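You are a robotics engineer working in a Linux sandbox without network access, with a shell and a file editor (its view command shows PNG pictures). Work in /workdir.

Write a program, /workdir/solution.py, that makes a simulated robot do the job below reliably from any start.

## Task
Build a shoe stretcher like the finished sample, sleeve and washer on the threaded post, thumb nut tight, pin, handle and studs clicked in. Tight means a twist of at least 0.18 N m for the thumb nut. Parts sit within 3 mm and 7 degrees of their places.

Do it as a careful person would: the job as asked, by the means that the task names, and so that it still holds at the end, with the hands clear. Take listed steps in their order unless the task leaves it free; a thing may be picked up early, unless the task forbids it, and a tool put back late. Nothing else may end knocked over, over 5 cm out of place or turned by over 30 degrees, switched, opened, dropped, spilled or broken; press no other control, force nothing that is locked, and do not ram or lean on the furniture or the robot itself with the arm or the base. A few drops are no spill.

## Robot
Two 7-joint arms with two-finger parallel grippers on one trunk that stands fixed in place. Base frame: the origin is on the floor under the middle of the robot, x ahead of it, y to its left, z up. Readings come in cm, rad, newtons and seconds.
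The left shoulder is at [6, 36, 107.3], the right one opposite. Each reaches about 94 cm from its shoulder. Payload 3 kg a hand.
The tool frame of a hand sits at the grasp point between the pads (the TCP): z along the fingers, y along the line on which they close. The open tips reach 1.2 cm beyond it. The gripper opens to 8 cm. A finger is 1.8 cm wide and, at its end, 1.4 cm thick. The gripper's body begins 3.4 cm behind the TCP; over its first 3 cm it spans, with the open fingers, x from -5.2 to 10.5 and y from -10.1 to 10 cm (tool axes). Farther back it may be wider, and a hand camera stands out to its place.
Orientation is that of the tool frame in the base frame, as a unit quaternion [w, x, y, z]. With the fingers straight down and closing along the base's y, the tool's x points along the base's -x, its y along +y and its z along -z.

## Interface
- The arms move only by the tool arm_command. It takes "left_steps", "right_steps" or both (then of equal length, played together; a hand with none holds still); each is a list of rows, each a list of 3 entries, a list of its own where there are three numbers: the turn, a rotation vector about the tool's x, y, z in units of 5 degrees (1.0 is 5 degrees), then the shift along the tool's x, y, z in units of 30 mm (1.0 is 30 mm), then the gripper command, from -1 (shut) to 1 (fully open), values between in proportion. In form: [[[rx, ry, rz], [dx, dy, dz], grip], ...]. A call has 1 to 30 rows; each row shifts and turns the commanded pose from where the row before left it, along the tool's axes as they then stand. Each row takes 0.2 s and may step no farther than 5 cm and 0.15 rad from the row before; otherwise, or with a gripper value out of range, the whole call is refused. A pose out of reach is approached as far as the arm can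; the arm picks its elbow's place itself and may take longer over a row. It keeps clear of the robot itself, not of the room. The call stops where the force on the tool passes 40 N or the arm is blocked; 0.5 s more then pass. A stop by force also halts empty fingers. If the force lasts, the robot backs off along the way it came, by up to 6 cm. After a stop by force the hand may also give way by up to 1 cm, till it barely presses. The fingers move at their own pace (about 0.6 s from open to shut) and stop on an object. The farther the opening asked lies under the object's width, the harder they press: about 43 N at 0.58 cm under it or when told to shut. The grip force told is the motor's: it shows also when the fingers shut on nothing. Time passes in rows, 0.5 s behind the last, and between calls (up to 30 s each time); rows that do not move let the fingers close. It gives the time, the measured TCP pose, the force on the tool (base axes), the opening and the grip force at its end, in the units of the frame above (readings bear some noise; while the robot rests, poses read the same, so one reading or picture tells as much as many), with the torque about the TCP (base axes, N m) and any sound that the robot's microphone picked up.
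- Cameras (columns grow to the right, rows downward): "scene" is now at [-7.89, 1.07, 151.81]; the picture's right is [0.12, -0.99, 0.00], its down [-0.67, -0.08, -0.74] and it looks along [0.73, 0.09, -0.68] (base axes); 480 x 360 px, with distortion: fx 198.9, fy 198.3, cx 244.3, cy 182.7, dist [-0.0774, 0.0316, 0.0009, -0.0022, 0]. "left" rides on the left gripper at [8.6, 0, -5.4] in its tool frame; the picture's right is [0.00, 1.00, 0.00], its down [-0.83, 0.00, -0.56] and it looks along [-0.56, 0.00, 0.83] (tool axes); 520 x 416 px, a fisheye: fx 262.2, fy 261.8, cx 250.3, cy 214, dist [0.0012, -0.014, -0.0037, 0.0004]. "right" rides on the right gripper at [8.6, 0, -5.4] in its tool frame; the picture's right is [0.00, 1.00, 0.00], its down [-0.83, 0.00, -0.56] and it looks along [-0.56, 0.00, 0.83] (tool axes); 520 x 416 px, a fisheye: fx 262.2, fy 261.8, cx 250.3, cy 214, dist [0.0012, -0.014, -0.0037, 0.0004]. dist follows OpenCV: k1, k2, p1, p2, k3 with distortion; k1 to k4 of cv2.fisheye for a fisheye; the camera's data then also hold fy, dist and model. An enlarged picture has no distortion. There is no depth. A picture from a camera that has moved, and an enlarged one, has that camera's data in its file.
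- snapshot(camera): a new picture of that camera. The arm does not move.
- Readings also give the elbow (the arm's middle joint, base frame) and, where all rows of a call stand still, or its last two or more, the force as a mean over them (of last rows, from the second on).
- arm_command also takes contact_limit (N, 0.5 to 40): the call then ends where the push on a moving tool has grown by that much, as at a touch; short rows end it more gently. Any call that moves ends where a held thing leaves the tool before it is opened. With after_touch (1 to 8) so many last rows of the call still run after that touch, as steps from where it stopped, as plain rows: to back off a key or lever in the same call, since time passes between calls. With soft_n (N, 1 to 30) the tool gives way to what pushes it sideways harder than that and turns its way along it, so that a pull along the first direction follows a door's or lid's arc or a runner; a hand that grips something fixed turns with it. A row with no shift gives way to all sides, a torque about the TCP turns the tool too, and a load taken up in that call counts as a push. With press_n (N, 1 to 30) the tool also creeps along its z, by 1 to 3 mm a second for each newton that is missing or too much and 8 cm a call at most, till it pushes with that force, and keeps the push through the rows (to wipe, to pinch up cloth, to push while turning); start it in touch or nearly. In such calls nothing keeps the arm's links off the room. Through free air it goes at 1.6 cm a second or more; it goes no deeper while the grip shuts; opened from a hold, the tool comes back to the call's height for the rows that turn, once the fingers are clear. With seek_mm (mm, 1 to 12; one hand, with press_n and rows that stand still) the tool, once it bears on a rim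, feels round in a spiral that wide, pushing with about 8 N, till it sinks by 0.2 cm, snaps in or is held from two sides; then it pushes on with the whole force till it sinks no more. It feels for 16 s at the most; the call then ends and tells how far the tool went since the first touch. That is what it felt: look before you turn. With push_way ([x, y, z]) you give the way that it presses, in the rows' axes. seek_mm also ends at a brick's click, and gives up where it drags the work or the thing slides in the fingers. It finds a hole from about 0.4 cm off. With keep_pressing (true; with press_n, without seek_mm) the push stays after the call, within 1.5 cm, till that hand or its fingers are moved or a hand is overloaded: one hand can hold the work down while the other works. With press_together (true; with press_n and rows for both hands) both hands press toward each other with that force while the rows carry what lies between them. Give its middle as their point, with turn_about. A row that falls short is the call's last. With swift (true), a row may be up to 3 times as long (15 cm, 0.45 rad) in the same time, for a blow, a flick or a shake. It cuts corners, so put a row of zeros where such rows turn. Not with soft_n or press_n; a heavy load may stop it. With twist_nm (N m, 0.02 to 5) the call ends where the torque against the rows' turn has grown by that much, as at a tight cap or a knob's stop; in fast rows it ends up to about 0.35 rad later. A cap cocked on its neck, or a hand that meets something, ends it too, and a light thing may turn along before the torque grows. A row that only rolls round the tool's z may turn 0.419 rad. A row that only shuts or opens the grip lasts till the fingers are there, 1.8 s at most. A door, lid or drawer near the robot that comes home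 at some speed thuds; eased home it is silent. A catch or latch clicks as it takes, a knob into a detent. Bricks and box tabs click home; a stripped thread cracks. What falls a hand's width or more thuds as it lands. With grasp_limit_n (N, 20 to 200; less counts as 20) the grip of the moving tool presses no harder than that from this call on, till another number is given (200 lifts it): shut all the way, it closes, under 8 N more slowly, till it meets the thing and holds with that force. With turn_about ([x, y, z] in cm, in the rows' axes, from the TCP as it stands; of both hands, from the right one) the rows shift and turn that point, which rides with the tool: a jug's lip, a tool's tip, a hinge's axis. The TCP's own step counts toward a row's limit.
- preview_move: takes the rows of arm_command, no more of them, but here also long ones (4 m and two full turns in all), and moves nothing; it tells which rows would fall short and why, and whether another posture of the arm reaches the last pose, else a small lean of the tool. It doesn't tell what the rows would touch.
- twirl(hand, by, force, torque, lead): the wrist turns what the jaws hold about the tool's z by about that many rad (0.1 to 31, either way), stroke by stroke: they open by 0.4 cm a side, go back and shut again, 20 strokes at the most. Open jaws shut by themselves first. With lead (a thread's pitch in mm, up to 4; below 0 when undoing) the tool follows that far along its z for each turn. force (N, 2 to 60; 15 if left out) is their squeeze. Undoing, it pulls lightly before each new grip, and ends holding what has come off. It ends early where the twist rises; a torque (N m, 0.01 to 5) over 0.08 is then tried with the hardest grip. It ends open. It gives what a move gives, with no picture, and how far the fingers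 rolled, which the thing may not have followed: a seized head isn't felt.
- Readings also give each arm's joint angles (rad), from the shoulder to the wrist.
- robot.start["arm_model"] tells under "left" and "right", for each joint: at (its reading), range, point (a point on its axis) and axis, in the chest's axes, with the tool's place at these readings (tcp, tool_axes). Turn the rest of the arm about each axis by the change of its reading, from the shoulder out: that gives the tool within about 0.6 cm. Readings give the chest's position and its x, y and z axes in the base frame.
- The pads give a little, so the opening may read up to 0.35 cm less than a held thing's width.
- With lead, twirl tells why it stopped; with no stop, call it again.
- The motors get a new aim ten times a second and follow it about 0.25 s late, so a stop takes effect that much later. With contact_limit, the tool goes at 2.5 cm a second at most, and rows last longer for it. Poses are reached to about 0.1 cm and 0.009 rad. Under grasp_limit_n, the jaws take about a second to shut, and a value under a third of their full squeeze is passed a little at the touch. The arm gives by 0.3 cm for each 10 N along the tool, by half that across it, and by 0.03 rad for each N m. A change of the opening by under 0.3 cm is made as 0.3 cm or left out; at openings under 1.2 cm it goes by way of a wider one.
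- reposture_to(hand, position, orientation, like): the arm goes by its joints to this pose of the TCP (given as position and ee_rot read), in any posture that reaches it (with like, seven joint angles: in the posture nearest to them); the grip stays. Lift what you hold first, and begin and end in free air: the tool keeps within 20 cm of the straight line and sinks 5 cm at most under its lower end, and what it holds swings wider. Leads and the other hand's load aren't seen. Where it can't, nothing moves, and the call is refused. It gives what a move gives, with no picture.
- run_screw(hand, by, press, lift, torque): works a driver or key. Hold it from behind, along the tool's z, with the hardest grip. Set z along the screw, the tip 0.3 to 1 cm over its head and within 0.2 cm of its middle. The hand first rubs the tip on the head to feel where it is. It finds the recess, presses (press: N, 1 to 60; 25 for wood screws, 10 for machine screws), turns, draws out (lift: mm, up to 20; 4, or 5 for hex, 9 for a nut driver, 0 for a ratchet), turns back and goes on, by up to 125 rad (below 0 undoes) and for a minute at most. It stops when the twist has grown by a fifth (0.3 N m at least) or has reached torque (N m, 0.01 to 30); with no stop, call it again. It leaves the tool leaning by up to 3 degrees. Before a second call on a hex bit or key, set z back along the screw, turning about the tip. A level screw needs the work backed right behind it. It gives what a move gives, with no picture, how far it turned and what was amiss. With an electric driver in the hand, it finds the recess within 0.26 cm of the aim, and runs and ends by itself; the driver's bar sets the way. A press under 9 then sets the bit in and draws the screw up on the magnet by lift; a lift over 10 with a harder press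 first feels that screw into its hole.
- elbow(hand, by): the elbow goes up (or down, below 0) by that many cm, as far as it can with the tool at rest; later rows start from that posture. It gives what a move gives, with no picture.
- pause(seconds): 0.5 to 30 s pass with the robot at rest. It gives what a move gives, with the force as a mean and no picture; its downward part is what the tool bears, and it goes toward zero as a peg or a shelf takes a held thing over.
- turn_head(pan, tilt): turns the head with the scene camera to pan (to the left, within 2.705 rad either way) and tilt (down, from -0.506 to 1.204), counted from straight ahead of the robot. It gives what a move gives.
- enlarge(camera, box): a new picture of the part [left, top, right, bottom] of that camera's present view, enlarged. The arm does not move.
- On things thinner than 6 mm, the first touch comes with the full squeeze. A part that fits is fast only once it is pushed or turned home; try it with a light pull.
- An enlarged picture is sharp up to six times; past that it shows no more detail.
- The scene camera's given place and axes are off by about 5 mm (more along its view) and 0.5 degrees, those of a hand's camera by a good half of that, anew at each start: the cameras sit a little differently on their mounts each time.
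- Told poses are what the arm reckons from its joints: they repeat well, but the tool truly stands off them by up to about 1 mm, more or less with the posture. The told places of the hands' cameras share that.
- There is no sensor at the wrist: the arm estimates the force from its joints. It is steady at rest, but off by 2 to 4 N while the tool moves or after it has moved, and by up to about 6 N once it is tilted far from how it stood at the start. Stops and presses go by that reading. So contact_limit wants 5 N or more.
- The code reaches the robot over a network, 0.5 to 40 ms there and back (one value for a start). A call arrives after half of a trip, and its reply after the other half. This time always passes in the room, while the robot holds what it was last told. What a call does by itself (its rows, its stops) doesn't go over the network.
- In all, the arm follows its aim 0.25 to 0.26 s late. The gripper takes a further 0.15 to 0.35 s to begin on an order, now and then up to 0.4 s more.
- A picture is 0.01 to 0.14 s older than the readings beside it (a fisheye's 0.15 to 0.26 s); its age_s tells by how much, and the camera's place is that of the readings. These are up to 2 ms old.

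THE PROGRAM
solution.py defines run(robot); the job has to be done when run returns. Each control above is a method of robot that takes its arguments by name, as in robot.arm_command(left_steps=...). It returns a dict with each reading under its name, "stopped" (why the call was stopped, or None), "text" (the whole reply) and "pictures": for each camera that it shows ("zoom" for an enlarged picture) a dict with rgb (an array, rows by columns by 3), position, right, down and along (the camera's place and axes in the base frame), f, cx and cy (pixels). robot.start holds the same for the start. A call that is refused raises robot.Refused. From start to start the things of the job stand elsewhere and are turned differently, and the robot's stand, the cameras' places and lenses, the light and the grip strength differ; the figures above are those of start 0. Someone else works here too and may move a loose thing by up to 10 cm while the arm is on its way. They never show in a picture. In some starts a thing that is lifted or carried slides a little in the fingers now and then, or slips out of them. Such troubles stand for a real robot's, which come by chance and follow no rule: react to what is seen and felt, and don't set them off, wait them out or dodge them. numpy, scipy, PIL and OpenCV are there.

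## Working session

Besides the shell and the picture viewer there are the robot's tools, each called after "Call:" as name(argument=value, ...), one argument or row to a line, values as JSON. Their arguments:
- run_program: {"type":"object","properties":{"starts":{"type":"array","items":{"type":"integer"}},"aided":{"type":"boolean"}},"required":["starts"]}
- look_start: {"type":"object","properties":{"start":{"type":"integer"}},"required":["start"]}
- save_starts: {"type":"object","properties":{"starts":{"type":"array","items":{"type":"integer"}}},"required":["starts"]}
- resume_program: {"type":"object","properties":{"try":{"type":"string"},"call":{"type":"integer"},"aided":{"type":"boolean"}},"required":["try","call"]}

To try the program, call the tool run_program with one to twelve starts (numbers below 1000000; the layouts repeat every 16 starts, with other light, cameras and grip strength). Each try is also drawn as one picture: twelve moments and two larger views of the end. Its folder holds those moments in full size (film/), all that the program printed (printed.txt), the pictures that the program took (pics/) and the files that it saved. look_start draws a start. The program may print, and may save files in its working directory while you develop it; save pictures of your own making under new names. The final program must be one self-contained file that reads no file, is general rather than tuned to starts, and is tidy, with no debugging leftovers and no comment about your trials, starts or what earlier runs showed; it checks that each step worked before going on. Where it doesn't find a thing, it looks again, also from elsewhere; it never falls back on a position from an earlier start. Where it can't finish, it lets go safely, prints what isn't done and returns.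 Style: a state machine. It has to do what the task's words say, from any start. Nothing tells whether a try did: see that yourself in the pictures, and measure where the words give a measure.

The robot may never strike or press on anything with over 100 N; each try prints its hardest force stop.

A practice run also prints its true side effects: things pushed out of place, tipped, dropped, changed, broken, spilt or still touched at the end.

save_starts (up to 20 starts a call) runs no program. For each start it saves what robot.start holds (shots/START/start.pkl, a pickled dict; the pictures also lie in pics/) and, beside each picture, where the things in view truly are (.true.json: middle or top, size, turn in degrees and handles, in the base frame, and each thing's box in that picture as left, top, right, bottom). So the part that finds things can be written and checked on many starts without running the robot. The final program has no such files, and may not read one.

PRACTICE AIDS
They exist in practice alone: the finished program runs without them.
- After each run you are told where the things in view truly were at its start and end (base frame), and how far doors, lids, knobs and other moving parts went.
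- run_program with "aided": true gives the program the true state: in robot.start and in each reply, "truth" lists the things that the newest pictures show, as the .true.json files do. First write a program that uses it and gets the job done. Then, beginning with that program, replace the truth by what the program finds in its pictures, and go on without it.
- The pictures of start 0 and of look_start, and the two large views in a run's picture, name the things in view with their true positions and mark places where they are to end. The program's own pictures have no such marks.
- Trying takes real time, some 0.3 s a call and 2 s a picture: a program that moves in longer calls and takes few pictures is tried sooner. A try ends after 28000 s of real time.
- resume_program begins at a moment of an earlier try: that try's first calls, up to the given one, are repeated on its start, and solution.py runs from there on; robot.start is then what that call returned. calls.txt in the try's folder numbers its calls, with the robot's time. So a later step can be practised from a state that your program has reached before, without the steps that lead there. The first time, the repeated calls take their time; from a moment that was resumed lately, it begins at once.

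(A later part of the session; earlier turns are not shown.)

View /workdir/pics/check180b.png

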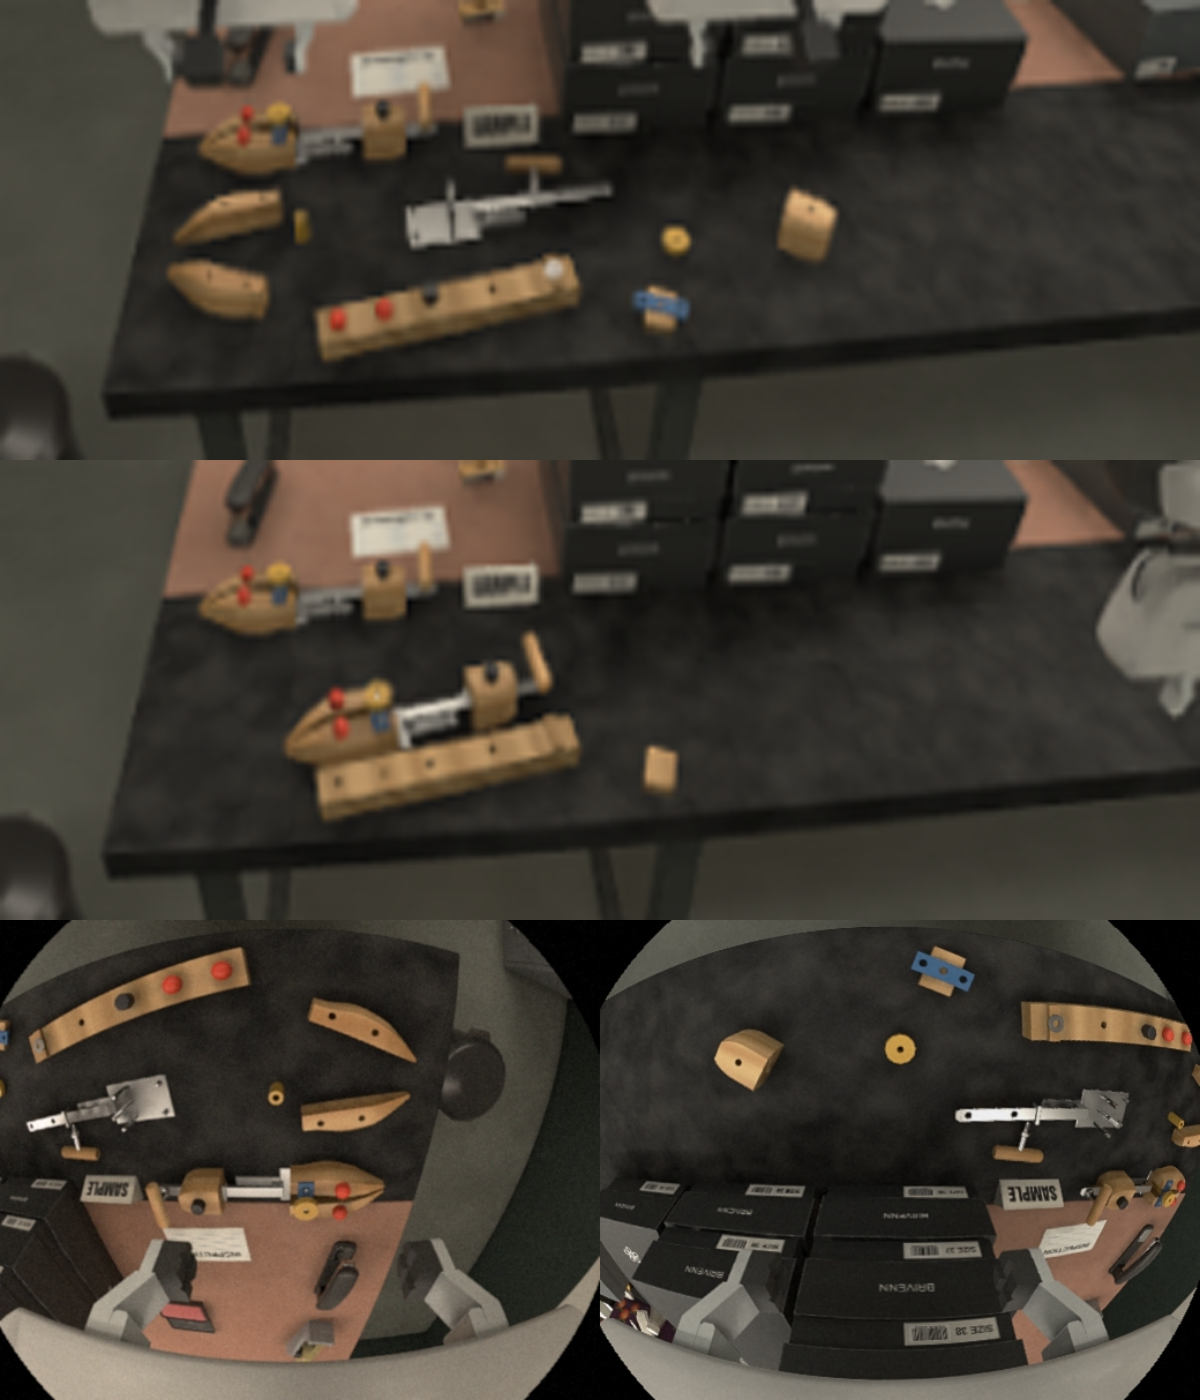

